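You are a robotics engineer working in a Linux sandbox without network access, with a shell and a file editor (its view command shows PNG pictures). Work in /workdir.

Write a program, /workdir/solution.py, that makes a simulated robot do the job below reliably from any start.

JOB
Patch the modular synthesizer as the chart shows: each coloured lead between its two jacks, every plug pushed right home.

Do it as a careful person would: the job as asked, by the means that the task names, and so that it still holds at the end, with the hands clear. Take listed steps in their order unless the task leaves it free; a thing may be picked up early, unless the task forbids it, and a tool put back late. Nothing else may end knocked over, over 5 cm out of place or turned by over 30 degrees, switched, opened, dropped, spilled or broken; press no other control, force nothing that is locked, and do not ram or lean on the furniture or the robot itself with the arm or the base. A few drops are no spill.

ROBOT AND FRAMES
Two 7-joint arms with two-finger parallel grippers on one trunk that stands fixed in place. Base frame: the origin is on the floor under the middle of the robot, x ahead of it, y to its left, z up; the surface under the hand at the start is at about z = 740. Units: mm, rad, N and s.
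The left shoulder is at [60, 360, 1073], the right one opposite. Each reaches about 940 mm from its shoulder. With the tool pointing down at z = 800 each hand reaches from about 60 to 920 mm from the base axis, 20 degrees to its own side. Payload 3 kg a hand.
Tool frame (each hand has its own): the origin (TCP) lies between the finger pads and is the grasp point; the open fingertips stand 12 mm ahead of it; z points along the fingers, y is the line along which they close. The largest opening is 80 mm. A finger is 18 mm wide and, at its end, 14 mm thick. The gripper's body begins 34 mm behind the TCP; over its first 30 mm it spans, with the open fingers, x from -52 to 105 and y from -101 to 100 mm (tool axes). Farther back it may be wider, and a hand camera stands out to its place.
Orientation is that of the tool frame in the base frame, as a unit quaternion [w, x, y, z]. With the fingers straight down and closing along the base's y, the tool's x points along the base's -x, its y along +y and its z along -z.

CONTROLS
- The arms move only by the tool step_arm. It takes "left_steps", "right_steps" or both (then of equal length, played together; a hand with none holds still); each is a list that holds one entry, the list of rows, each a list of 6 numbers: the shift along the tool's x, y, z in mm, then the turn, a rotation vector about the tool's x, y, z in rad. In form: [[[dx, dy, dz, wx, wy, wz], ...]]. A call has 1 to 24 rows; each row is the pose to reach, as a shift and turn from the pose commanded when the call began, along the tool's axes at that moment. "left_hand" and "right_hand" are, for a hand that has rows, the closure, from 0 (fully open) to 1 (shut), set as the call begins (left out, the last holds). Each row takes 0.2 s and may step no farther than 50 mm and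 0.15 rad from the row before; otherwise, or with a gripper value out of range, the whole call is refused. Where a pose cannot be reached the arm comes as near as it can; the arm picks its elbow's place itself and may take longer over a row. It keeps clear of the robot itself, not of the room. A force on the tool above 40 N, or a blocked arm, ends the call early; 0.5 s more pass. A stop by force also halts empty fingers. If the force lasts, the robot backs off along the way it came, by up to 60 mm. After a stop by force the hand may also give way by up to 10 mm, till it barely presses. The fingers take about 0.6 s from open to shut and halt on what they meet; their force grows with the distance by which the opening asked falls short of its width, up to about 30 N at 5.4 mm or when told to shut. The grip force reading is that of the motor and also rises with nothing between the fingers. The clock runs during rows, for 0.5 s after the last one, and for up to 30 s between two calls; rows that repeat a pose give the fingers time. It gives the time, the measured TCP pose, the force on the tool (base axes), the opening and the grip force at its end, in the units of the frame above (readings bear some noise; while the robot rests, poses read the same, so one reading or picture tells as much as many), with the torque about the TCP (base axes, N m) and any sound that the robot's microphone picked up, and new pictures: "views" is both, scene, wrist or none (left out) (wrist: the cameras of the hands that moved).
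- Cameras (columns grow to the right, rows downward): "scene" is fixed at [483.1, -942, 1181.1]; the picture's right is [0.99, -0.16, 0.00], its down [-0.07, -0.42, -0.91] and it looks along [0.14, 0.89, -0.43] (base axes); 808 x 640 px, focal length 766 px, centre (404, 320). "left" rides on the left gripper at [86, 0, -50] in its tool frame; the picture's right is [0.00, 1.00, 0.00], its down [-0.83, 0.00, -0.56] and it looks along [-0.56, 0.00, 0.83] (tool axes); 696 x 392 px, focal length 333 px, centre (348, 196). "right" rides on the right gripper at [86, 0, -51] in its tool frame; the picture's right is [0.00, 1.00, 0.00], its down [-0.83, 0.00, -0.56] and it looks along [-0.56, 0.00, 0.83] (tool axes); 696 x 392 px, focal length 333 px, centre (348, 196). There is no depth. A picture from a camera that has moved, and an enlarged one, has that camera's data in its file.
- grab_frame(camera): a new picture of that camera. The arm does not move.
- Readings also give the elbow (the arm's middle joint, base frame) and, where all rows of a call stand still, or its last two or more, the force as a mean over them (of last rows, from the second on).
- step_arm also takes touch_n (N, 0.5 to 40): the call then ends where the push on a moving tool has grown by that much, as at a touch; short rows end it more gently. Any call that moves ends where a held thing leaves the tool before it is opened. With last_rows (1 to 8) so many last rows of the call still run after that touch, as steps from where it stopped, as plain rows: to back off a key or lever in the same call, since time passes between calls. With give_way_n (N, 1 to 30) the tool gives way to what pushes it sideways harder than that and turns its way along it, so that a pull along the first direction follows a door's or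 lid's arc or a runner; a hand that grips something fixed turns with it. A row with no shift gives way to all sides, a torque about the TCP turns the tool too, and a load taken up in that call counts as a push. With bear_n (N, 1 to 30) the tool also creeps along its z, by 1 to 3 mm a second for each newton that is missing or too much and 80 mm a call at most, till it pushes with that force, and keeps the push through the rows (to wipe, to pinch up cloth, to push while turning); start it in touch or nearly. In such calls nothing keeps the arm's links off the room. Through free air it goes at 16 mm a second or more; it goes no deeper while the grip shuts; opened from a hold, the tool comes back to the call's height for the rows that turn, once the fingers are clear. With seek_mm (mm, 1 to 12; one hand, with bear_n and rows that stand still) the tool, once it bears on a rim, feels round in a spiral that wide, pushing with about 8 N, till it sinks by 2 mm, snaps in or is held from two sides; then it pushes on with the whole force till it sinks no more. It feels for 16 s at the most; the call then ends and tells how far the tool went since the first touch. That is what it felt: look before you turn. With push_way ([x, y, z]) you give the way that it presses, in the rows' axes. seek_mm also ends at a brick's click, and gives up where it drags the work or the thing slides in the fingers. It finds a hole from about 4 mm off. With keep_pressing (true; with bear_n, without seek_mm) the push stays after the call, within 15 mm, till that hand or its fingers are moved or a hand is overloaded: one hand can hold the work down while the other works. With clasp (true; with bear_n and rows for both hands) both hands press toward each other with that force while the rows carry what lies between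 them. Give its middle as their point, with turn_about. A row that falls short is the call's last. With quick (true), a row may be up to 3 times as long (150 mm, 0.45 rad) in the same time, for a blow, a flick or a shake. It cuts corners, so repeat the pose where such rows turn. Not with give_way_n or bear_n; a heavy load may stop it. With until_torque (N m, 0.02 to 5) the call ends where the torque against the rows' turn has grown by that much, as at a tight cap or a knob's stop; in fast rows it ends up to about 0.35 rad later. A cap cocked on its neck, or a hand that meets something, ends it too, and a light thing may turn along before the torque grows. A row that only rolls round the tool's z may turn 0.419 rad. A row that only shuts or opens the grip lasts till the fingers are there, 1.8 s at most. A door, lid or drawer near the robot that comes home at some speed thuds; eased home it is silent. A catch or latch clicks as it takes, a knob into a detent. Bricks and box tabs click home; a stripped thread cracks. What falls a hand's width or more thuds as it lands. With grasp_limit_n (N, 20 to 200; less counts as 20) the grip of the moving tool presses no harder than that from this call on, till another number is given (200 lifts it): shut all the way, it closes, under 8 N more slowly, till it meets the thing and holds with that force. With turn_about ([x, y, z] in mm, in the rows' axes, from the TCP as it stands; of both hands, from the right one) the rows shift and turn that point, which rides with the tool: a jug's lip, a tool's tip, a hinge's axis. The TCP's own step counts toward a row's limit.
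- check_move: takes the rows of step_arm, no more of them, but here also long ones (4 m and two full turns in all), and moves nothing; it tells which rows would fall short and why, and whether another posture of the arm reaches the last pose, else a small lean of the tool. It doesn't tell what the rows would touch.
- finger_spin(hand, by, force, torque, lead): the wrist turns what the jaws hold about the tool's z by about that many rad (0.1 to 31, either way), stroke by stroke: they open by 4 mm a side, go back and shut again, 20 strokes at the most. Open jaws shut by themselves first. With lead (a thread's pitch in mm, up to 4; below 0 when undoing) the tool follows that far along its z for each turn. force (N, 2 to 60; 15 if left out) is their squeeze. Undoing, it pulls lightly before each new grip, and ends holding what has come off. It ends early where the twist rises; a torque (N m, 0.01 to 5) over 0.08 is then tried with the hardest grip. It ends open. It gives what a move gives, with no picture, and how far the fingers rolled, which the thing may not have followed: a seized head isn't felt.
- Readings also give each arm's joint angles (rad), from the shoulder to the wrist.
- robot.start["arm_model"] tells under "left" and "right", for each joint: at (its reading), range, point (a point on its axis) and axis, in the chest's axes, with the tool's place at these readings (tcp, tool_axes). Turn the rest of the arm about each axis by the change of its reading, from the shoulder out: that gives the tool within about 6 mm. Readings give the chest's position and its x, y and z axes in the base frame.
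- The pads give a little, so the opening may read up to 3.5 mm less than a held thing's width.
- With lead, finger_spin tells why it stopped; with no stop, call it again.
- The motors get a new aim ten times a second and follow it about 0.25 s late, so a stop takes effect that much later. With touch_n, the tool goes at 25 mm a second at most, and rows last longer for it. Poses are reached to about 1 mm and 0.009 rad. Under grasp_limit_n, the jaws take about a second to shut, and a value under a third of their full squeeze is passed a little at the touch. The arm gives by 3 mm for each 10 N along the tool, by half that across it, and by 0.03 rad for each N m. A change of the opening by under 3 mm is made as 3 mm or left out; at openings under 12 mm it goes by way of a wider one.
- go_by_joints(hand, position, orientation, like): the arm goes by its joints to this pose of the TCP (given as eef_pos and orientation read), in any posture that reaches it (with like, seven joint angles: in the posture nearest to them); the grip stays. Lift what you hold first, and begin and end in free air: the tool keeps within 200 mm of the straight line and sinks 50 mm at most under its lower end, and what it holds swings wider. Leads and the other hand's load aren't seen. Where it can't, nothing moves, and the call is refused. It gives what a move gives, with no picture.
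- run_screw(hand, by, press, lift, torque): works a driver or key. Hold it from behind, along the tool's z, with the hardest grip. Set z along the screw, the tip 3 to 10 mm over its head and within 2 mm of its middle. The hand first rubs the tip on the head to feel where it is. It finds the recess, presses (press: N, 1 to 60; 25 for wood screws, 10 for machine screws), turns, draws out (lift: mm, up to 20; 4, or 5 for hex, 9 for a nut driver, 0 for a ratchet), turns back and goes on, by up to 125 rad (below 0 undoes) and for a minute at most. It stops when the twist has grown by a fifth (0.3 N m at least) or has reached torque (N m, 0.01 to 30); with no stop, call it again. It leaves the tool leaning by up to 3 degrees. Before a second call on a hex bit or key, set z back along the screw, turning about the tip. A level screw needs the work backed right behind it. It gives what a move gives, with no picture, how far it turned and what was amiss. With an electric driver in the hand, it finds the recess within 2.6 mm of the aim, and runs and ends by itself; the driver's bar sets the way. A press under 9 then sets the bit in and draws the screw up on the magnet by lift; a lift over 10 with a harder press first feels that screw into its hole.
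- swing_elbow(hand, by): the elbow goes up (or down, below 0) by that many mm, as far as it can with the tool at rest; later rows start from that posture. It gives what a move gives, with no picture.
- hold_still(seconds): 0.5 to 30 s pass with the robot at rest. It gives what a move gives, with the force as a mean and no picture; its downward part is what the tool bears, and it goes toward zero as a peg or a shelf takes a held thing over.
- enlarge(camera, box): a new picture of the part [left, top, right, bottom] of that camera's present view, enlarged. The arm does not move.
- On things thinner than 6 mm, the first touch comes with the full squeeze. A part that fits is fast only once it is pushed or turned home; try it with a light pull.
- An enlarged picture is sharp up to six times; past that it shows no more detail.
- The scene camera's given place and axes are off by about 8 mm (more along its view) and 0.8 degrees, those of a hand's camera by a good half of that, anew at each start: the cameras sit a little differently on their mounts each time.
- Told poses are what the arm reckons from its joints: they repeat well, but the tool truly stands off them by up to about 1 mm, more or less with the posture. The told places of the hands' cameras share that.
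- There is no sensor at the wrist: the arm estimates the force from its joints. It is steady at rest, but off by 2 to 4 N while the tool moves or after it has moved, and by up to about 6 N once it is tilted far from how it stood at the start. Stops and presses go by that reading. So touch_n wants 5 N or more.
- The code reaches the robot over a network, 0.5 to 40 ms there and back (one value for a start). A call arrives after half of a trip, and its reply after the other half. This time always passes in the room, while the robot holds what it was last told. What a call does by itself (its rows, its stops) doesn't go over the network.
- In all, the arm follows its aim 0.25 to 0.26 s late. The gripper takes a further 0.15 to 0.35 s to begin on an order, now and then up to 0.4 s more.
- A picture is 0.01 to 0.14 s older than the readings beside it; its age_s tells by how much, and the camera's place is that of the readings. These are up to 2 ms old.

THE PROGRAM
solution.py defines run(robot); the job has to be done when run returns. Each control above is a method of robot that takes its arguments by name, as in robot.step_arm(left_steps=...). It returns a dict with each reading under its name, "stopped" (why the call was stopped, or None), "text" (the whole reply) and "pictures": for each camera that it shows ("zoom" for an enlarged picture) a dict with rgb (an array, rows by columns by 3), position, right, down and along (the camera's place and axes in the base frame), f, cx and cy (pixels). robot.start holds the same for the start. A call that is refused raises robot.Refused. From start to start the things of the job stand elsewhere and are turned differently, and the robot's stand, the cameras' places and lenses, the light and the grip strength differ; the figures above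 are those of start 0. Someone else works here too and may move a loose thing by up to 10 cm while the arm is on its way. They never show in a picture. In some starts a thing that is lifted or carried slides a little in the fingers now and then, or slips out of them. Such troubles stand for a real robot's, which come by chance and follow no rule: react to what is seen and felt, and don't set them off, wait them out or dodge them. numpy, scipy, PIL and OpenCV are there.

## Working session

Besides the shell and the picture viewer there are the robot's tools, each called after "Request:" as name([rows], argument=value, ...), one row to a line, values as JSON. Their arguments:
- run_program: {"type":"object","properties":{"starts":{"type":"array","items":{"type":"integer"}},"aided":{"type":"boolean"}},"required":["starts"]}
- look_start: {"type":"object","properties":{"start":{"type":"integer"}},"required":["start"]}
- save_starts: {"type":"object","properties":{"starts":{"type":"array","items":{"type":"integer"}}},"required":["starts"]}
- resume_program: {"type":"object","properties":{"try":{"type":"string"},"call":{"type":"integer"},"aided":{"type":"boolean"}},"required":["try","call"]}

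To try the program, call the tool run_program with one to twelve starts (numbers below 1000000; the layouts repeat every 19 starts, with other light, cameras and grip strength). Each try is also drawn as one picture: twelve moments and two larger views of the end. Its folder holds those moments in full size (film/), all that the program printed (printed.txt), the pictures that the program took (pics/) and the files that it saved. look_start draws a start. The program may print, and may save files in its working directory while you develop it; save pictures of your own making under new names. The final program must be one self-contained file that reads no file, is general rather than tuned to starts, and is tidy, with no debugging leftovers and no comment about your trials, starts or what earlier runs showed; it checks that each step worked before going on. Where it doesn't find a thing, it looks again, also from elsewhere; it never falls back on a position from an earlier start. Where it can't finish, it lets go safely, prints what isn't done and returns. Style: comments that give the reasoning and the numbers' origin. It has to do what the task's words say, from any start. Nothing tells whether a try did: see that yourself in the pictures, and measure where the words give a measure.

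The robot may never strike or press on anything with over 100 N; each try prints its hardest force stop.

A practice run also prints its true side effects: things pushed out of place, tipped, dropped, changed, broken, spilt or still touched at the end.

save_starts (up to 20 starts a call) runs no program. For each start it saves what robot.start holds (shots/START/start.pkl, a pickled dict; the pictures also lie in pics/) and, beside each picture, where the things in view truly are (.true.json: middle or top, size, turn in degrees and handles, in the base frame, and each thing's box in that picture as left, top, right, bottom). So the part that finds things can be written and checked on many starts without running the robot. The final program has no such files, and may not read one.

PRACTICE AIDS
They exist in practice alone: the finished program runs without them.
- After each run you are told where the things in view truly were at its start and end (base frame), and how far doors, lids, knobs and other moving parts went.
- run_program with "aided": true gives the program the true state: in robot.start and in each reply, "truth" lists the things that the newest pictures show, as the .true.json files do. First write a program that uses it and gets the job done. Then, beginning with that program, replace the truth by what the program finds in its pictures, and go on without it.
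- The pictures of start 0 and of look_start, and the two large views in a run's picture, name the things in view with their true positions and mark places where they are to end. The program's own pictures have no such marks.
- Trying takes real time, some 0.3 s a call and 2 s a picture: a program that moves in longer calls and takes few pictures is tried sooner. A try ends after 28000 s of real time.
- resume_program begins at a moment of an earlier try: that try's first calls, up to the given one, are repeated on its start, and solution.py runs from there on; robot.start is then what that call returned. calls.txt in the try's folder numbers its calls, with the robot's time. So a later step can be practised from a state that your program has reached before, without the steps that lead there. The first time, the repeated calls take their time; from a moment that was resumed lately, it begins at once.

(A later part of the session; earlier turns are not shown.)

Request:
run_program(starts=[0,7,11,12,18,6], aided=true)

```text
start 0: the program ran to its end; ended at 44 s after 67 calls; force stops 0; side effects: wj purple lead b is still touched; wj green lead b is still touched; picture: runs/008_start0/film.png
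truly, at the start (base frame, mm): blue patch lead middle [555.0, 276.0, 743.0]; blue plug middle [475.0, 323.0, 746.0], turned 56.0 degrees; blue plug middle [453.0, 292.0, 746.0], turned 56.0 degrees; yellow patch lead middle [615.0, 226.0, 743.0]; yellow plug middle [517.0, 248.0, 746.0], turned 88.0 degrees; yellow plug middle [516.0, 210.0, 746.0], turned 88.0 degrees; purple patch lead middle [606.0, 121.0, 743.0]; purple plug middle [515.0, 163.0, 746.0], turned 76.0 degrees; purple plug middle [506.0, 126.0, 746.0], turned 76.0 degrees; green patch lead middle [605.0, -245.0, 743.0]; green plug middle [536.0, -174.0, 746.0], turned 81.0 degrees; green plug middle [530.0, -212.0, 746.0], turned 81.0 degrees; orange patch lead middle [600.0, -383.0, 743.0]; orange plug middle [510.0, -340.0, 746.0], turned 75.0 degrees; orange plug middle [500.0, -376.0, 746.0], turned 75.0 degrees; red patch lead middle [693.0, -442.0, 743.0]
truly, at the end (base frame, mm): blue patch lead middle [555.0, 276.0, 743.0]; blue plug middle [475.0, 323.0, 746.0], turned 56.0 degrees; blue plug middle [453.0, 292.0, 746.0], turned 56.0 degrees; yellow patch lead middle [614.0, 226.0, 743.0]; yellow plug middle [517.0, 248.0, 746.0], turned 88.0 degrees; yellow plug middle [515.0, 211.0, 746.0], turned 87.0 degrees; purple patch lead middle [429.0, 132.0, 899.0]; purple plug middle [404.0, 155.0, 757.0], turned 42.0 degrees; purple plug middle [396.0, 154.0, 1062.0], turned 81.0 degrees; green patch lead middle [480.0, -235.0, 951.0]; green plug middle [497.0, -222.0, 795.0], turned -105.0 degrees; green plug middle [421.0, -196.0, 1067.0], turned 81.0 degrees; orange patch lead middle [600.0, -383.0, 743.0]; orange plug middle [510.0, -340.0, 746.0], turned 75.0 degrees; orange plug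 middle [500.0, -376.0, 746.0], turned 75.0 degrees; red patch lead middle [693.0, -442.0, 743.0]
.22] F=[1.1, 0.8, -2.3] T=[0.03, 0.13, -0.01] op=9.9 gf=30.6 q=[0.656, 0.311, -0.309, 2.705, -0.51, -0.007, 1.03] stop=None
move right t=25.9 real=3.1 err=[ 0.22 -0.65 -0.3 ] [-0.03 -0.01  0.13] F=[1.3, 0.6, -2.3] T=[-0.05, 0.15, 0.04] op=9.9 gf=29.9 q=[0.716, 0.072, -0.34, 2.815, -0.541, 0.127, 1.063] stop=None
pic p029 scene
move right t=27.7 real=4.3 err=[-0.48  0.45  0.6 ] [-0.12 -0.01 -0.22] F=[1.2, 1.1, -3.1] T=[-0.1, 0.0, -0.1] op=9.9 gf=30.0 q=[0.726, -0.389, -0.288, 2.8, -0.374, 0.606, 0.908] stop=None
pic p030 scene
pic p031 right
move right t=29.4 real=3.7 err=[-0.08 -0.55 -0.5 ] [ 0.06 -0.13  0.25] F=[0.3, 1.7, -4.0] T=[-0.16, 0.09, 0.01] op=9.9 gf=30.0 q=[0.756, -0.597, -0.26, 2.651, -0.314, 0.955, 0.85] stop=None
pic p032 scene
move left t=31.1 real=4.9 err=[-0.01 -0.48  1.4 ] [-0.04  0.17  0.17] F=[1.6, 0.3, -0.1] T=[0.09, 0.23, 0.22] op=22.1 gf=0.2 q=[0.11, 0.239, 0.37, 2.363, -0.065, 0.728, 0.288] stop=None
pic p033 left
pic p034 left
move left t=32.5 real=3.8 err=[ 0.69  0.36 -0.7 ] [-0.05 -0.05  0.05] F=[1.9, 1.3, 1.5] T=[-0.2, 0.32, -0.01] op=22.1 gf=0.1 q=[0.372, 0.408, 0.045, 2.473, -0.489, 0.099, 0.649] stop=None
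pic p035 left
pic p036 left
move left t=33.6 real=2.2 err=[-0.31 -0.54  0.4 ] [-0.05 -0.05  0.05] F=[1.1, 1.8, -0.4] T=[-0.33, 0.36, 0.11] op=22.1 gf=0.1 q=[0.452, 0.513, -0.04, 2.436, -0.522, 0.021, 0.695] stop=None
grip left 1.0 9.9 30.1 [1.4, 0.0, 3.7] None
pic p037 left
pic p038 left
move left t=37.3 real=4.8 err=[ 2.9  -0.22 -0.5 ] [-0.19 -0.26  0.04] F=[10.9, -3.2, -3.6] T=[0.13, 0.26, -0.1] op=9.9 gf=29.8 q=[0.531, 0.419, -0.108, 2.567, -0.541, -0.023, 0.733] stop=None
move left t=38.6 real=5.7 err=[-0.09 -0.19 -1.4 ] [ 0.02  0.29 -0.3 ] F=[10.5, -3.0, -3.4] T=[0.24, 0.22, -0.03] op=9.9 gf=30.1 q=[0.625, 0.319, -0.183, 2.698, -0.56, -0.044, 0.766] stop=None
move left t=40.1 real=5.7 err=[-0.98  0.45  0.3 ] [ 0.29 -0.09  0.08] F=[9.2, -1.3, -4.4] T=[0.01, 0.06, -0.05] op=9.9 gf=29.8 q=[0.553, 0.068, -0.084, 2.838, -0.515, 0.077, 0.737] stop=None
pic p039 scene
move left t=41.9 real=6.1 err=[-1.28  0.85 -1.1 ] [ 0.07 -0.06 -0.06] F=[3.3, -1.4, -4.6] T=[-0.05, 0.1, -0.16] op=10.1 gf=29.8 q=[0.614, -0.391, -0.056, 2.834, -0.152, 0.536, 0.44] stop=None
pic p040 scene
pic p041 left
move left t=43.5 real=5.6 err=[-0.78  0.15  2.8 ] [ 0.06 -0.18 -0.06] F=[2.6, 0.5, 0.2] T=[-0.22, 0.31, -0.07] op=10.1 gf=30.1 q=[0.623, -0.6, -0.044, 2.672, -0.106, 0.908, 0.4] stop=None
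pic p042 scene
WALL 1798532800.8504229 102.08252286911011

start 7: the program ran to its end; ended at 41 s after 67 calls; force stops 0; side effects: wj purple lead b is still touched; wj green lead a is still touched; picture: runs/008_start7/film.png
truly, at the start (base frame, mm): blue patch lead middle [705.0, 454.0, 743.0]; blue plug middle [607.0, 479.0, 746.0], turned 86.0 degrees; blue plug middle [605.0, 442.0, 746.0], turned 86.0 degrees; yellow patch lead middle [567.0, 364.0, 743.0]; yellow plug middle [483.0, 419.0, 746.0], turned 67.0 degrees; yellow plug middle [469.0, 384.0, 746.0], turned 67.0 degrees; purple patch lead middle [656.0, 278.0, 743.0]; purple plug middle [568.0, 326.0, 746.0], turned 72.0 degrees; purple plug middle [556.0, 290.0, 746.0], turned 72.0 degrees; green patch lead middle [586.0, -122.0, 743.0]; green plug middle [487.0, -137.0, 746.0], turned 109.0 degrees; green plug middle [500.0, -173.0, 746.0], turned 109.0 degrees; orange patch lead middle [568.0, -339.0, 743.0]; orange plug middle [489.0, -277.0, 746.0], turned 62.0 degrees; orange plug middle [472.0, -311.0, 746.0], turned 62.0 degrees; red patch lead middle [755.0, -336.0, 743.0]
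truly, at the end (base frame, mm): blue patch lead middle [705.0, 454.0, 743.0]; blue plug middle [607.0, 479.0, 746.0], turned 86.0 degrees; blue plug middle [605.0, 442.0, 746.0], turned 86.0 degrees; yellow patch lead middle [566.0, 364.0, 743.0]; yellow plug middle [483.0, 419.0, 746.0], turned 67.0 degrees; yellow plug middle [468.0, 385.0, 746.0], turned 67.0 degrees; purple patch lead middle [531.0, 281.0, 948.0]; purple plug middle [564.0, 277.0, 783.0], turned -85.0 degrees; purple plug middle [452.0, 323.0, 1068.0], turned 72.0 degrees; green patch lead middle [454.0, -136.0, 944.0]; green plug middle [384.0, -172.0, 1068.0], turned 109.0 degrees; green plug middle [457.0, -159.0, 785.0], turned -130.0 degrees; orange patch lead middle [568.0, -339.0, 743.0]; orange plug middle [489.0, -277.0, 746.0], turned 62.0 degrees; orange plug middle [472.0, -311.0, 746.0], turned 62.0 degrees; red patch lead middle [755.0, -336.0, 743.0]
5.8, 0.8, -1.6] T=[0.1, 0.06, -0.05] op=10.0 gf=33.5 q=[0.654, 0.286, -0.22, 2.789, -0.435, -0.106, 0.55] stop=None
move right t=24.8 real=3.7 err=[-1.27 -0.17 -0.1 ] [0.13 0.24 0.21] F=[3.4, 1.2, -0.6] T=[-0.18, 0.19, 0.02] op=10.0 gf=33.6 q=[0.644, 0.023, -0.201, 2.923, -0.41, 0.028, 0.52] stop=None
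pic p029 scene
move right t=26.6 real=5.2 err=[-1.57 -0.37  0.9 ] [-0.14 -0.27  0.28] F=[0.0, -0.4, -0.8] T=[0.06, -0.04, -0.12] op=10.0 gf=34.3 q=[0.716, -0.496, -0.213, 2.908, -0.258, 0.559, 0.391] stop=None
pic p030 scene
pic p031 right
move right t=28.2 real=5.1 err=[0.83 0.23 0.4 ] [ 0.05  0.24 -0.16] F=[1.0, 1.0, -0.6] T=[-0.18, 0.14, 0.02] op=10.0 gf=33.6 q=[0.744, -0.698, -0.192, 2.733, -0.204, 0.939, 0.365] stop=None
pic p032 scene
move left t=29.6 real=4.2 err=[-0.39 -0.23  0.4 ] [0.07 0.09 0.09] F=[-0.2, -1.4, 0.8] T=[0.03, 0.03, -0.2] op=21.9 gf=0.1 q=[-0.08, 0.223, 0.211, 2.374, -0.119, 0.726, -0.087] stop=None
pic p033 left
pic p034 left
move left t=30.8 real=3.0 err=[0.49 0.86 1.4 ] [0.07 0.11 0.21] F=[0.4, -1.8, -0.1] T=[0.2, -0.01, -0.15] op=21.9 gf=0.1 q=[-0.059, 0.4, 0.145, 2.503, -0.199, 0.077, -0.045] stop=None
pic p035 left
pic p036 left
move left t=31.8 real=2.6 err=[-0.41 -0.04 -0.9 ] [-0.06  0.02  0.2 ] F=[0.2, -0.4, 1.0] T=[0.11, -0.16, -0.16] op=21.9 gf=0.1 q=[0.0, 0.513, 0.08, 2.47, -0.218, -0.009, -0.024] stop=None
grip left 1.0 10.0 33.6 [0.0, 0.2, 0.8] None
pic p037 left
pic p038 left
move left t=34.7 real=4.2 err=[ 2.93 -1.61 -0.6 ] [-0.08 -0.21  0.1 ] F=[7.6, -3.2, -1.4] T=[0.22, -0.12, -0.09] op=10.0 gf=33.9 q=[-0.03, 0.415, 0.087, 2.601, -0.227, -0.045, -0.037] stop=None
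move left t=36.0 real=4.5 err=[-0.53  0.53 -0.3 ] [-0.07 -0.09  0.09] F=[7.0, -2.5, -2.3] T=[-0.07, -0.01, -0.08] op=10.0 gf=34.4 q=[-0.08, 0.309, 0.103, 2.744, -0.243, -0.082, -0.054] stop=None
move left t=37.4 real=4.5 err=[-2.4   1.36  0.  ] [0.05 0.   0.21] F=[0.8, 1.2, -0.9] T=[-0.07, 0.09, -0.01] op=10.0 gf=34.4 q=[-0.637, 0.07, 0.695, 2.882, 0.005, 0.038, -0.262] stop=None
pic p039 scene
move left t=39.2 real=6.9 err=[ 0.8  -0.54  1.1 ] [ 0.13  0.22 -0.24] F=[0.8, -0.8, -1.1] T=[0.06, 0.01, -0.13] op=10.0 gf=33.9 q=[-0.588, -0.518, 0.75, 2.808, 0.646, 0.654, -0.702] stop=None
pic p040 scene
pic p041 left
move left t=40.8 real=4.1 err=[-0.5  -0.14 -0.2 ] [-0.08 -0.21  0.1 ] F=[0.4, -1.2, -1.0] T=[0.08, 0.02, -0.26] op=10.0 gf=33.5 q=[-0.588, -0.747, 0.611, 2.665, 0.557, 1.019, -0.665] stop=None
pic p042 scene
WALL 1798532800.8190558 102.55555033683777

start 11: the program ran to its end; ended at 42 s after 67 calls; force stops 0; side effects: wj purple lead a is still touched; picture: runs/008_start11/film.png
truly, at the start (base frame, mm): blue patch lead middle [670.0, 377.0, 743.0]; blue plug middle [570.0, 378.0, 746.0], turned 100.0 degrees; blue plug middle [576.0, 341.0, 746.0], turned 100.0 degrees; yellow patch lead middle [622.0, 244.0, 746.0]; yellow plug middle [526.0, 258.0, 746.0], turned 88.0 degrees; yellow plug middle [525.0, 220.0, 746.0], turned 88.0 degrees; purple patch lead middle [713.0, 273.0, 743.0]; purple plug middle [620.0, 238.0, 746.0], turned 121.0 degrees; purple plug middle [640.0, 205.0, 746.0], turned 121.0 degrees; green patch lead middle [665.0, -265.0, 743.0]; green plug middle [565.0, -269.0, 746.0], turned 103.0 degrees; green plug middle [574.0, -306.0, 746.0], turned 103.0 degrees; orange patch lead middle [660.0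, -329.0, 743.0]; orange plug middle [562.0, -350.0, 746.0], turned 113.0 degrees; orange plug middle [577.0, -385.0, 746.0], turned 113.0 degrees; red patch lead middle [579.0, -404.0, 743.0]
truly, at the end (base frame, mm): blue patch lead middle [670.0, 377.0, 743.0]; blue plug middle [570.0, 378.0, 746.0], turned 100.0 degrees; blue plug middle [576.0, 341.0, 746.0], turned 100.0 degrees; yellow patch lead middle [583.0, 176.0, 743.0]; yellow plug middle [515.0, 250.0, 746.0], turned 48.0 degrees; yellow plug middle [495.0, 217.0, 746.0], turned 46.0 degrees; purple patch lead middle [586.0, 240.0, 946.0]; purple plug middle [526.0, 181.0, 1065.0], turned 120.0 degrees; purple plug middle [601.0, 246.0, 780.0], turned -79.0 degrees; green patch lead middle [597.0, -269.0, 743.0]; green plug middle [474.0, -272.0, 746.0], turned 110.0 degrees; green plug middle [551.0, -341.0, 746.0], turned 102.0 degrees; orange patch lead middle [660.0, -329.0, 743.0]; orange plug middle [563.0, -351.0, 746.0], turned 112.0 degrees; orange plug middle [577.0, -385.0, 746.0], turned 113.0 degrees; red patch lead middle [579.0, -404.0, 743.0]
07, 0.15] stop=None
move right t=24.5 real=3.9 err=[  7.21  -0.09 -18.1 ] [-0.33  0.26 -0.34] F=[0.9, -0.3, -0.4] T=[0.12, 0.15, 0.08] op=0.0 gf=18.2 q=[-0.026, 0.166, 0.117, 2.803, -0.271, 0.005, 0.136] stop=stopped in row 3 (right hand): the held thing left the tool; the commanded pose is now the measured one
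pic p029 scene
move right t=26.3 real=1.8 err=[-0.69  0.21  0.3 ] [-0.1  -0.17  0.24] F=[2.0, -1.3, -1.4] T=[0.38, 0.29, -0.26] op=0.0 gf=17.9 q=[-0.15, -0.396, 0.356, 2.817, 0.276, 0.538, -0.265] stop=None
pic p030 scene
pic p031 right
move right t=27.9 real=1.2 err=[ 1.11 -0.49 -0.1 ] [ 0.14  0.2  -0.3 ] F=[0.3, 0.7, -1.4] T=[-0.01, 0.0, -0.09] op=0.0 gf=18.0 q=[-0.148, -0.599, 0.291, 2.656, 0.236, 0.904, -0.244] stop=None
pic p032 scene
move left t=30.1 real=1.8 err=[ 0.24 -1.09  0.7 ] [0.13 0.17 0.21] F=[1.6, -1.9, 0.1] T=[0.16, 0.2, -0.05] op=22.6 gf=0.1 q=[0.035, 0.393, 0.195, 2.115, 0.066, 0.771, 0.716] stop=None
pic p033 left
pic p034 left
move left t=31.5 real=0.9 err=[ 0.    0.41 -0.9 ] [-0.24 -0.07 -0.16] F=[1.5, 0.1, 0.9] T=[-0.16, 0.22, 0.05] op=22.6 gf=0.1 q=[0.29, 0.522, -0.068, 2.218, -0.293, 0.286, 1.047] stop=None
pic p035 left
pic p036 left
move left t=32.5 real=2.0 err=[-0.3  -0.49  1.3 ] [ 0.15 -0.2  -0.13] F=[0.3, 0.1, 6.3] T=[-0.35, 0.25, 0.06] op=22.6 gf=0.0 q=[0.321, 0.609, -0.099, 2.189, -0.309, 0.229, 1.077] stop=None
grip left 1.0 10.1 25.9 [2.1, 0.1, 4.3] None
pic p037 left
pic p038 left
move left t=35.5 real=4.1 err=[-0.51  0.41 -1.2 ] [-0.04  0.33  0.35] F=[1.3, 0.6, 1.6] T=[-0.07, 0.17, 0.11] op=10.1 gf=26.3 q=[0.389, 0.527, -0.117, 2.293, -0.311, 0.222, 1.14] stop=None
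move left t=36.6 real=3.9 err=[-0.33 -0.09  0.3 ] [ 0.12 -0.09 -0.13] F=[1.2, 0.2, 0.5] T=[0.04, 0.15, -0.05] op=10.1 gf=26.3 q=[0.487, 0.44, -0.155, 2.393, -0.34, 0.215, 1.218] stop=None
move left t=37.9 real=4.1 err=[ 0.39 -0.14 -0.7 ] [ 0.09  0.02 -0.13] F=[1.8, 0.3, -0.1] T=[0.02, 0.29, -0.11] op=10.1 gf=25.2 q=[0.532, 0.269, -0.148, 2.477, -0.337, 0.312, 1.248] stop=None
pic p039 scene
move left t=39.7 real=6.4 err=[-0.11  1.06  0.8 ] [-0.07 -0.03  0.44] F=[2.0, -0.9, -0.2] T=[0.12, 0.12, -0.06] op=10.1 gf=26.2 q=[0.518, -0.054, -0.112, 2.459, -0.244, 0.649, 1.145] stop=None
pic p040 scene
pic p041 left
move left t=41.5 real=5.3 err=[-0.01  0.16 -0.3 ] [-0.24 -0.07 -0.16] F=[1.0, -0.3, 0.6] T=[0.03, 0.11, -0.01] op=10.1 gf=26.0 q=[0.518, -0.22, -0.093, 2.332, -0.201, 0.935, 1.077] stop=None
pic p042 scene
WALL 1798532811.4242847 91.10722994804382

start 12: the program ran to its end; ended at 43 s after 67 calls; force stops 0; side effects: wj purple lead b is still touched; wj green lead b is still touched; picture: runs/008_start12/film.png
truly, at the start (base frame, mm): blue patch lead middle [628.0, 310.0, 743.0]; blue plug middle [548.0, 259.0, 746.0], turned 121.0 degrees; blue plug middle [567.0, 226.0, 746.0], turned 121.0 degrees; yellow patch lead middle [756.0, 283.0, 743.0]; yellow plug middle [659.0, 307.0, 746.0], turned 87.0 degrees; yellow plug middle [657.0, 269.0, 746.0], turned 87.0 degrees; purple patch lead middle [638.0, 92.0, 743.0]; purple plug middle [558.0, 152.0, 746.0], turned 64.0 degrees; purple plug middle [541.0, 118.0, 746.0], turned 64.0 degrees; green patch lead middle [644.0, -214.0, 791.0]; green plug middle [579.0, -184.0, 746.0], turned 85.0 degrees; green plug middle [576.0, -222.0, 746.0], turned 85.0 degrees; orange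 patch lead middle [722.0, -325.0, 743.0]; orange plug middle [630.0, -363.0, 746.0], turned 123.0 degrees; orange plug middle [650.0, -394.0, 746.0], turned 123.0 degrees; red patch lead middle [653.0, -456.0, 743.0]
truly, at the end (base frame, mm): blue patch lead middle [628.0, 310.0, 743.0]; blue plug middle [548.0, 259.0, 746.0], turned 121.0 degrees; blue plug middle [567.0, 227.0, 746.0], turned 121.0 degrees; yellow patch lead middle [756.0, 283.0, 743.0]; yellow plug middle [659.0, 307.0, 746.0], turned 87.0 degrees; yellow plug middle [657.0, 269.0, 746.0], turned 87.0 degrees; purple patch lead middle [500.0, 106.0, 950.0]; purple plug middle [481.0, 104.0, 794.0], turned -34.0 degrees; purple plug middle [442.0, 166.0, 1068.0], turned 64.0 degrees; green patch lead middle [532.0, -233.0, 943.0]; green plug middle [552.0, -213.0, 784.0], turned -103.0 degrees; green plug middle [466.0, -213.0, 1067.0], turned 85.0 degrees; orange patch lead middle [722.0, -325.0, 743.0]; orange plug middle [630.0, -363.0, 746.0], turned 123.0 degrees; orange plug middle [650.0, -394.0, 746.0], turned 123.0 degrees; red patch lead middle [653.0, -456.0, 743.0]
F=[1.2, -0.5, -1.8] T=[0.04, 0.17, -0.08] op=9.9 gf=32.9 q=[0.442, 0.353, -0.154, 2.613, -0.365, 0.019, 0.749] stop=None
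move right t=25.7 real=3.5 err=[-0.46  0.2  -0.6 ] [-0.28  0.02  0.26] F=[-0.3, -1.0, -2.5] T=[0.06, 0.06, -0.21] op=9.9 gf=32.5 q=[0.513, 0.136, -0.195, 2.731, -0.382, 0.129, 0.78] stop=None
pic p029 scene
move right t=27.4 real=4.9 err=[-0.56  0.1   0.3 ] [-0.35 -0.09 -0.21] F=[0.0, 0.3, -1.9] T=[-0.05, -0.05, -0.25] op=9.9 gf=32.8 q=[0.51, -0.274, -0.148, 2.716, -0.232, 0.553, 0.646] stop=None
pic p030 scene
pic p031 right
move right t=29.0 real=3.9 err=[ 0.14 -0.7  -0.4 ] [ 0.12  0.23 -0.17] F=[-0.6, -0.5, -2.2] T=[0.14, -0.06, -0.15] op=9.9 gf=33.4 q=[0.515, -0.469, -0.127, 2.573, -0.175, 0.89, 0.588] stop=None
pic p032 scene
move left t=31.5 real=5.3 err=[0.51 1.13 0.7 ] [-0.07  0.37  0.38] F=[3.6, 2.6, -1.1] T=[-0.35, 0.45, 0.14] op=22.5 gf=0.1 q=[0.117, 0.321, 0.342, 2.236, -0.145, 0.787, 0.117] stop=None
pic p033 left
pic p034 left
move left t=33.4 real=4.1 err=[ 0.24 -0.2   0.2 ] [ 0.04 -0.26 -0.33] F=[0.6, 1.3, -1.1] T=[-0.23, 0.08, 0.03] op=22.5 gf=0.1 q=[0.253, 0.464, 0.15, 2.37, -0.401, 0.145, 0.314] stop=None
pic p035 left
pic p036 left
move left t=34.4 real=1.6 err=[ 0.34 -0.2  -0.4 ] [ 0.14 -0.16  0.15] F=[0.5, 1.9, 0.6] T=[-0.08, 0.12, 0.04] op=22.5 gf=0.0 q=[0.321, 0.565, 0.075, 2.334, -0.431, 0.073, 0.356] stop=None
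grip left 1.0 9.9 33.4 [1.0, 1.2, -1.5] None
pic p037 left
pic p038 left
move left t=37.3 real=3.9 err=[ 1.19 -1.14  0.5 ] [-0.17  0.03  0.12] F=[6.9, -0.1, -3.8] T=[-0.09, 0.04, -0.06] op=9.9 gf=33.3 q=[0.319, 0.459, 0.066, 2.478, -0.44, 0.031, 0.365] stop=None
move left t=38.4 real=4.1 err=[ 0.14  0.33 -0.3 ] [-0.06  0.01  0.13] F=[7.0, 0.5, -4.3] T=[-0.15, 0.13, -0.11] op=9.9 gf=32.5 q=[0.34, 0.356, 0.033, 2.62, -0.457, -0.01, 0.377] stop=None
move left t=39.7 real=4.6 err=[-1.1   1.08 -1.1 ] [ 0.28  0.27 -0.33] F=[4.0, 0.9, -4.1] T=[-0.16, 0.14, 0.01] op=9.9 gf=32.6 q=[0.12, 0.133, 0.279, 2.763, -0.314, 0.086, 0.246] stop=None
pic p039 scene
move left t=41.5 real=5.4 err=[-1.5   0.08  0.8 ] [-0.06  0.01  0.13] F=[-0.5, 2.2, -3.8] T=[-0.21, -0.05, -0.13] op=9.9 gf=32.8 q=[0.108, -0.319, 0.396, 2.745, 0.23, 0.527, -0.145] stop=None
pic p040 scene
pic p041 left
move left t=43.1 real=4.5 err=[-0.1   0.08  0.3 ] [-0.08 -0.1   0.13] F=[2.3, 1.2, -1.4] T=[-0.08, 0.14, -0.13] op=9.9 gf=33.0 q=[0.099, -0.525, 0.354, 2.597, 0.237, 0.878, -0.164] stop=None
pic p042 scene
WALL 1798532811.9928575 94.59301257133484

start 18: the program ran to its end; ended at 44 s after 67 calls; force stops 1, the hardest at 40 N; side effects: wj purple lead b is still touched; wj green lead a is still touched; picture: runs/008_start18/film.png
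truly, at the start (base frame, mm): blue patch lead middle [741.0, 386.0, 743.0]; blue plug middle [655.0, 438.0, 746.0], turned 69.0 degrees; blue plug middle [642.0, 403.0, 746.0], turned 69.0 degrees; yellow patch lead middle [532.0, 341.0, 743.0]; yellow plug middle [436.0, 311.0, 746.0], turned 118.0 degrees; yellow plug middle [454.0, 277.0, 746.0], turned 118.0 degrees; purple patch lead middle [587.0, 101.0, 743.0]; purple plug middle [513.0, 168.0, 746.0], turned 59.0 degrees; purple plug middle [493.0, 136.0, 746.0], turned 59.0 degrees; green patch lead middle [548.0, -124.0, 743.0]; green plug middle [452.0, -154.0, 746.0], turned 119.0 degrees; green plug middle [470.0, -187.0, 746.0], turned 119.0 degrees; orange patch lead middle [586.0, -335.0, 743.0]; orange plug middle [488.0, -318.0, 746.0], turned 90.0 degrees; orange plug middle [488.0, -356.0, 746.0], turned 90.0 degrees; red patch lead middle [669.0, -417.0, 743.0]
truly, at the end (base frame, mm): blue patch lead middle [741.0, 386.0, 743.0]; blue plug middle [655.0, 438.0, 746.0], turned 69.0 degrees; blue plug middle [642.0, 403.0, 746.0], turned 69.0 degrees; yellow patch lead middle [532.0, 341.0, 743.0]; yellow plug middle [436.0, 311.0, 746.0], turned 118.0 degrees; yellow plug middle [454.0, 277.0, 746.0], turned 118.0 degrees; purple patch lead middle [432.0, 165.0, 906.0]; purple plug middle [419.0, 190.0, 761.0], turned 19.0 degrees; purple plug middle [397.0, 194.0, 1063.0], turned 56.0 degrees; green patch lead middle [418.0, -160.0, 944.0]; green plug middle [356.0, -207.0, 1067.0], turned 119.0 degrees; green plug middle [428.0, -181.0, 781.0], turned -103.0 degrees; orange patch lead middle [586.0, -335.0, 743.0]; orange plug middle [488.0, -318.0, 746.0], turned 90.0 degrees; orange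 plug middle [488.0, -356.0, 746.0], turned 90.0 degrees; red patch lead middle [669.0, -417.0, 743.0]
3, -1.3] T=[-0.19, -0.02, 0.01] op=10.1 gf=27.0 q=[0.667, 0.26, -0.304, 2.899, -0.483, -0.202, 0.361] stop=None
move right t=25.5 real=4.5 err=[-1.31 -0.08 -0.4 ] [-0.08 -0.1   0.07] F=[0.6, 1.6, 0.4] T=[-0.09, -0.06, 0.1] op=10.1 gf=27.4 q=[0.764, -0.049, -0.466, 3.032, -0.588, -0.023, 0.379] stop=None
pic p029 scene
move right t=27.5 real=5.3 err=[ 1.29 -0.38  1.3 ] [0.19 0.22 0.07] F=[-0.5, 1.4, -0.4] T=[-0.15, -0.15, -0.02] op=10.1 gf=26.9 q=[0.946, -0.738, -0.616, 2.99, -0.613, 0.702, 0.377] stop=None
pic p030 scene
pic p031 right
move right t=29.1 real=4.2 err=[-0.01 -0.28 -0.3 ] [ 0.06 -0.18  0.07] F=[0.2, 2.4, -1.7] T=[-0.26, -0.04, -0.3] op=10.1 gf=27.3 q=[0.993, -0.958, -0.483, 2.819, -0.48, 1.084, 0.356] stop=None
pic p032 scene
move left t=31.7 real=6.7 err=[0.44 0.79 0.  ] [-0.02  0.01  0.14] F=[-0.8, 0.4, 0.0] T=[0.0, -0.13, -0.01] op=22.0 gf=0.0 q=[0.094, 0.202, 0.37, 2.419, -0.131, 0.712, 0.033] stop=None
pic p033 left
pic p034 left
move left t=33.7 real=4.6 err=[-0.4  -0.91  0.1 ] [ 0.07  0.1  -0.08] F=[1.0, -1.1, 0.9] T=[0.21, 0.08, 0.0] op=22.0 gf=0.1 q=[0.255, 0.386, 0.138, 2.536, -0.414, 0.058, 0.246] stop=None
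pic p035 left
pic p036 left
move left t=34.8 real=1.4 err=[ 0.4   0.09 -0.2 ] [ 0.07  0.1  -0.08] F=[0.6, -0.6, 2.3] T=[0.19, 0.01, 0.06] op=22.0 gf=0.1 q=[0.346, 0.499, 0.038, 2.496, -0.442, -0.024, 0.278] stop=None
grip left 1.0 10.1 27.6 [0.5, -0.6, 2.4] None
pic p037 left
pic p038 left
move left t=37.7 real=3.7 err=[ 2.49 -1.71  0.  ] [-0.35 -0.51 -0.01] F=[8.3, -6.0, -1.0] T=[0.35, -0.01, -0.05] op=10.1 gf=27.2 q=[0.377, 0.4, -0.009, 2.634, -0.456, -0.082, 0.286] stop=None
move left t=39.2 real=4.7 err=[ 0.17  0.29 -0.1 ] [ 0.13 -0.04  0.15] F=[8.0, -5.4, -0.1] T=[0.37, 0.04, -0.04] op=10.1 gf=27.0 q=[0.405, 0.293, -0.058, 2.772, -0.468, -0.105, 0.283] stop=None
move left t=40.6 real=5.7 err=[-0.61  0.84  0.7 ] [0.29 0.16 0.29] F=[7.5, -3.7, -4.2] T=[0.27, 0.2, 0.06] op=10.1 gf=26.5 q=[-0.14, 0.028, 0.578, 2.925, -0.037, 0.024, -0.063] stop=None
pic p039 scene
move left t=42.5 real=6.8 err=[-1.51  0.64 -2.3 ] [ 0.15  0.3  -0.34] F=[3.5, -2.9, -5.1] T=[0.17, -0.01, -0.08] op=10.1 gf=27.3 q=[-0.044, -0.529, 0.588, 2.876, 0.529, 0.607, -0.464] stop=None
pic p040 scene
pic p041 left
move left t=44.1 real=5.7 err=[-0.11  0.74  3.  ] [-0.02 -0.11  0.25] F=[-1.0, 0.9, -0.4] T=[0.06, 0.05, -0.08] op=10.1 gf=27.3 q=[-0.065, -0.763, 0.48, 2.71, 0.436, 0.995, -0.428] stop=None
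pic p042 scene
WALL 1798532800.8297317 107.92476868629456

start 6: the program ran to its end; ended at 41 s after 67 calls; force stops 1, the hardest at 40 N; side effects: wj green lead a is still touched; picture: runs/008_start6/film.png
truly, at the start (base frame, mm): blue patch lead middle [623.0, 324.0, 743.0]; blue plug middle [522.0, 322.0, 746.0], turned 102.0 degrees; blue plug middle [530.0, 285.0, 746.0], turned 102.0 degrees; yellow patch lead middle [598.0, 226.0, 743.0]; yellow plug middle [499.0, 238.0, 746.0], turned 94.0 degrees; yellow plug middle [502.0, 200.0, 746.0], turned 94.0 degrees; purple patch lead middle [749.0, 239.0, 743.0]; purple plug middle [665.0, 293.0, 746.0], turned 68.0 degrees; purple plug middle [651.0, 258.0, 746.0], turned 68.0 degrees; green patch lead middle [596.0, -227.0, 743.0]; green plug middle [496.0, -220.0, 746.0], turned 122.0 degrees; green plug middle [516.0, -252.0, 746.0], turned 122.0 degrees; orange patch lead middle [820.0, -338.0, 743.0]; orange plug middle [722.0, -317.0, 746.0], turned 89.0 degrees; orange plug middle [722.0, -355.0, 746.0], turned 89.0 degrees; red patch lead middle [660.0, -419.0, 743.0]
truly, at the end (base frame, mm): blue patch lead middle [621.0, 328.0, 743.0]; blue plug middle [522.0, 322.0, 746.0], turned 102.0 degrees; blue plug middle [528.0, 287.0, 746.0], turned 107.0 degrees; yellow patch lead middle [593.0, 229.0, 743.0]; yellow plug middle [495.0, 239.0, 746.0], turned 99.0 degrees; yellow plug middle [495.0, 200.0, 746.0], turned 94.0 degrees; purple patch lead middle [677.0, 257.0, 744.0]; purple plug middle [586.0, 290.0, 746.0], turned 82.0 degrees; purple plug middle [578.0, 274.0, 746.0], turned 72.0 degrees; green patch lead middle [472.0, -255.0, 948.0]; green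 plug middle [403.0, -277.0, 1068.0], turned 122.0 degrees; green plug middle [475.0, -273.0, 792.0], turned -120.0 degrees; orange patch lead middle [820.0, -338.0, 743.0]; orange plug middle [722.0, -317.0, 746.0], turned 89.0 degrees; orange plug middle [722.0, -355.0, 746.0], turned 89.0 degrees; red patch lead middle [660.0, -419.0, 743.0]
105] stop=None
move right t=24.9 real=3.6 err=[-0.41 -0.14 -1.2 ] [ 0.07 -0.25  0.06] F=[-1.3, -1.6, -0.9] T=[0.29, -0.12, -0.13] op=10.1 gf=26.1 q=[-1.457, 0.099, 1.477, 2.967, -0.565, 0.012, 0.019] stop=None
pic p029 scene
move right t=26.8 real=5.1 err=[0.59 0.06 0.5 ] [ 0.15 -0.1  -0.07] F=[-1.6, -1.8, -0.2] T=[0.1, -0.22, -0.12] op=10.1 gf=26.0 q=[-2.197, 0.78, 2.244, 2.911, -0.794, 0.763, 0.194] stop=None
pic p030 scene
pic p031 right
move right t=28.5 real=4.3 err=[-0.01  0.16  0.7 ] [-0.28  0.13  0.02] F=[-1.1, -1.1, -0.8] T=[0.23, -0.16, -0.1] op=10.1 gf=26.3 q=[-2.185, 0.976, 2.459, 2.745, -0.604, 1.131, 0.154] stop=None
pic p032 scene
move left t=30.2 real=4.9 err=[0.08 0.17 0.6 ] [ 0.09  0.27 -0.1 ] F=[-1.2, -0.7, 1.4] T=[-0.05, -0.07, 0.0] op=22.4 gf=0.1 q=[-0.056, 0.459, 0.234, 1.998, -0.187, 0.88, -0.091] stop=None
pic p033 left
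pic p034 left
move left t=31.4 real=3.3 err=[ 0.64 -0.03 -0.2 ] [-0.01 -0.4   0.02] F=[-0.3, -2.2, 1.7] T=[0.3, 0.23, 0.04] op=22.4 gf=0.1 q=[-0.063, 0.574, 0.195, 2.162, -0.239, 0.246, -0.065] stop=None
pic p035 left
pic p036 left
move left t=32.5 real=2.6 err=[-0.36 -0.03  1.9 ] [-0.23  0.23 -0.01] F=[-2.7, 0.0, 9.9] T=[-0.09, 0.15, -0.2] op=22.4 gf=0.2 q=[-0.047, 0.656, 0.173, 2.133, -0.251, 0.201, -0.059] stop=None
grip left 1.0 10.0 26.0 [-2.1, -2.7, 6.8] None
pic p037 left
pic p038 left
move left t=35.2 real=4.5 err=[ 0.02  1.88 -2.2 ] [0.22 0.14 0.02] F=[0.6, -1.9, -0.5] T=[0.32, 0.13, -0.02] op=9.9 gf=26.2 q=[-0.068, 0.559, 0.166, 2.281, -0.262, 0.147, -0.063] stop=None
move left t=36.3 real=3.8 err=[ 0.11 -1.3   0.1 ] [0.22 0.14 0.02] F=[1.6, -1.0, -0.4] T=[0.11, 0.34, 0.06] op=9.9 gf=25.6 q=[-0.108, 0.452, 0.185, 2.426, -0.258, 0.11, -0.079] stop=None
move left t=37.7 real=4.1 err=[-0.57  1.26 -0.7 ] [-0.07 -0.15  0.01] F=[0.5, -1.8, 0.3] T=[0.1, 0.07, -0.06] op=9.9 gf=26.3 q=[-0.269, 0.26, 0.335, 2.562, -0.164, 0.166, -0.175] stop=None
pic p039 scene
move left t=38.7 real=3.7 err=[ -1.07  -0.64 -64.8 ] [-0.01 -0.4   0.02] F=[0.3, -1.5, -1.1] T=[0.25, 0.09, -0.05] op=0.0 gf=18.6 q=[-0.367, 0.059, 0.48, 2.576, 0.063, 0.339, -0.333] stop=stopped in row 4 (left hand): the held thing left the tool; the commanded pose is now the measured one
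pic p040 scene
pic p041 left
move left t=40.8 real=3.3 err=[ 0.03  0.46 -0.1 ] [-0.1  -0.26  0.01] F=[0.8, -1.2, -0.6] T=[0.08, 0.1, -0.03] op=0.0 gf=18.6 q=[-0.328, -0.307, 0.415, 2.41, 0.232, 0.855, -0.443] stop=None
pic p042 scene
WALL 1798532800.801088 98.86990308761597
```

```bash
cd /workdir/runs; ls; grep WALL 00[89]*/printed.txt 01*/printed.txt
```

```text
002_start0
003_start0
004_start0
005_start0
006_start0
007_start0
008_start0
008_start11
008_start12
008_start18
008_start6
008_start7
008_start0/printed.txt:WALL 1798532800.8504229
008_start0/printed.txt:WALL 1798532800.8504229 102.08252286911011
008_start11/printed.txt:WALL 1798532811.4242847
008_start11/printed.txt:WALL 1798532811.4242847 91.10722994804382
008_start12/printed.txt:WALL 1798532811.9928575
008_start12/printed.txt:WALL 1798532811.9928575 94.59301257133484
008_start18/printed.txt:WALL 1798532800.8297317
008_start18/printed.txt:WALL 1798532800.8297317 107.92476868629456
008_start6/printed.txt:WALL 1798532800.801088
008_start6/printed.txt:WALL 1798532800.801088 98.86990308761597
008_start7/printed.txt:WALL 1798532800.8190558
008_start7/printed.txt:WALL 1798532800.8190558 102.55555033683777grep: 01*/printed.txt: No such file or directory
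```

```bash
cd /workdir; ls; ls dev runs; cat dev/lib0.py; cat dev/e5.py
```

```text
dev
pics
runs
shots
solution.py
start0
dev:
a.png
b.png
ba0.py
e1.py
e2.py
e3.py
e4.py
e5.py
k1.py
kin.py
lib0.py
m0.png
m1.png
m2.png
m3.png
m4.png
mont.py
rng.py

runs:
002_start0
003_start0
004_start0
005_start0
006_start0
007_start0
008_start0
008_start11
008_start12
008_start18
008_start6
008_start7
import numpy as np, cv2, time, pickle
from scipy.spatial.transform import Rotation as Rot
np.set_printoptions(precision=2, suppress=True, linewidth=160)
def q2R(q): return Rot.from_quat([q[1],q[2],q[3],q[0]]).as_matrix()
def R2q(R):
    q=Rot.from_matrix(R).as_quat(); return [float(q[3]),float(q[0]),float(q[1]),float(q[2])]
DOWN=np.diag([-1.,1,-1])
def Rz(a): return Rot.from_euler('z',a,degrees=True).as_matrix()
def Ry(a): return Rot.from_euler('y',a,degrees=True).as_matrix()
def Rx(a): return Rot.from_euler('x',a,degrees=True).as_matrix()
class Bot:
    def __init__(s,robot):
        s.r=robot; s.last=dict(robot.start); s.n=0
    def pose(s,h): return np.array(s.last[h+'_eef_pos'],float), q2R(s.last[h+'_orientation'])
    def upd(s,rep):
        s.last.update(rep); s.rep=rep; return rep
    def move(s,h,p,R=None,step=40,rs=0.12,grip=None,**kw):
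        for _ in range(6):
            p0,R0=s.pose(h)
            if R is None: R=R0
            d=R0.T@(np.array(p,float)-p0); w=Rot.from_matrix(R0.T@R).as_rotvec()
            n=int(max(1,np.ceil(np.linalg.norm(d)/step),np.ceil(np.linalg.norm(w)/rs)))
            rows=[[*map(float,d*(i+1)/n),*map(float,w*(i+1)/n)] for i in range(min(n,24))]
            a={h+'_steps':[rows]}
            if grip is not None: a[h+'_hand']=grip
            t=time.time()
            rep=s.upd(s.r.step_arm(**a,**kw))
            if n<=24 or rep['stopped']: break
        p1,R1=s.pose(h)
        print(f"move {h} t={rep['time_s']} real={time.time()-t:.1f} err={p1-p} {np.degrees(Rot.from_matrix(R1@R.T).as_rotvec())} F={rep[h+'_wrist_force']} T={rep[h+'_ft_torque']} op={rep[h+'_opening']} gf={rep[h+'_grasp_force']} q={rep[h+'_joint angles']} stop={rep['stopped']}")
        return rep
    def grip(s,h,c,n=4,**kw):
        rep=s.upd(s.r.step_arm(**{h+'_steps':[[[0]*6]*n],h+'_hand':c},**kw))
        print('grip',h,c,rep[h+'_opening'],rep[h+'_grasp_force'],rep[h+'_wrist_force'],rep['stopped'])
        return rep
    def pic(s,cam,box=None,name=None):
        t=time.time()
        if box is None: rep=s.r.grab_frame(camera=cam); p=rep['pictures'][cam]
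        else: rep=s.r.enlarge(camera=cam,box=[int(b) for b in box]); p=rep['pictures']['zoom']
        s.upd(rep)
        p=dict(p); p['cam']=cam; p['truth']=rep.get('truth')
        for h in ('left','right'): p['pose_'+h]=s.pose(h)
        name=name or f'p{s.n:03d}'; s.n+=1
        pickle.dump(p,open(name+'.pkl','wb'))
        print('pic',name,cam)
        return p
def proj(p,X):
    X=np.array(X,float)-p['position']
    z=X@p['along']
    return np.stack([p['cx']+p['f']*(X@p['right'])/z,p['cy']+p['f']*(X@p['down'])/z],-1)
def around(p,X,w,h=None):
    u,v=proj(p,X); h=h or w
    H,W=p['rgb'].shape[:2]
    u=np.clip(u,w/2,W-w/2); v=np.clip(v,h/2,H-h/2)
    return [u-w/2,v-h/2,u+w/2,v+h/2]
def move2(b,T,step=45,rs=0.14,grip=None,**kw):
    for _ in range(6):
        D={}
        for h,(p,R) in T.items():
            p0,R0=b.pose(h); D[h]=(R0.T@(np.array(p,float)-p0),Rot.from_matrix(R0.T@R).as_rotvec())
        n=int(max(1,*[np.ceil(np.linalg.norm(d)/step) for d,w in D.values()],*[np.ceil(np.linalg.norm(w)/rs) for d,w in D.values()]))
        a={h+'_steps':[[[*map(float,d*(i+1)/n),*map(float,w*(i+1)/n)] for i in range(min(n,24))]] for h,(d,w) in D.items()}
        if grip is not None:
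            for h in T: a[h+'_hand']=grip
        t=time.time();rep=b.upd(b.r.step_arm(**a,**kw))
        if n<=24 or rep['stopped']: break
    for h,(p,R) in T.items():
        p1,R1=b.pose(h)
        print(f"move2 {h} t={rep['time_s']} real={time.time()-t:.1f} err={p1-p} {np.degrees(Rot.from_matrix(R1@R.T).as_rotvec())} q={rep[h+'_joint angles']} stop={rep['stopped']}")
def run(robot):
    b=Bot(robot); T0=time.time(); print('WALL',T0)
    def both(p,yaw,tilt):
        move2(b,{'right':(np.array(p,float),Rz(yaw)@Ry(tilt)@DOWN),'left':(np.array(p,float)*[1,-1,1],Rz(-yaw)@Ry(tilt)@DOWN)})
    truth={}
    def pics(zoom=None):
        for h in ('left','right'):
            p=b.pic(h)
            for t in p['truth']:
                if 'plug' in t['name']: truth[(t['name'],tuple(t['centre']))]=t
            if zoom: b.pic(h,zoom)
    both([560,-200,1020],15,-20); pics([174,150,522,346])
    both([640,-330,1040],0,34); pics()
    both([640,-170,930],0,30); pics([174,50,522,246])
    both([650,-190,930],80,5); pics([174,50,522,246])
    both([660,-170,950],150,10); pics([174,50,522,246])
    both([480,-300,1000],20,10); pics([232,261,464,392])
    b.pic('scene')
    for G,col in (('right','green'),('left','purple')):
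        t=min([t for t in truth.values() if t['name']==col+' plug'],key=lambda t:t['centre'][0])
        yaw=t['yaw']-90
        d=Rz(yaw)@np.array([-1,0,0]); c=np.array(t['centre'])+10.5*d
        Rp=Rz(yaw)@Ry(-10)@DOWN
        b.move(G,[c[0]+20*d[0],c[1]+20*d[1],860],Rz(yaw)@Ry(10)@DOWN,grip=0.72)
        p=b.pic(G); b.pic(G,around(p,c,174,130))
        b.move(G,[c[0],c[1],790],Rp)
        p=b.pic(G); b.pic(G,around(p,c,174,130))
        b.move(G,[c[0],c[1],754.5],Rp,step=20)
        b.grip(G,1.0,4)
        p=b.pic(G); b.pic(G,[290,270,406,392])
        b.move(G,c+40*d+[0,0,25],Rp,step=15)
        b.move(G,c+80*d+[0,0,40],Rp,step=15)
        b.move(G,c+110*d+[0,0,90],Rp,step=15)
        b.pic('scene')
        b.move(G,c+110*d+[0,0,220],Rp,step=25)
        b.pic('scene'); b.pic(G,[290,270,406,392])
        b.move(G,c+110*d+[0,0,330],Rp,step=25)
        b.pic('scene')
    print('WALL',T0,time.time()-T0)
```

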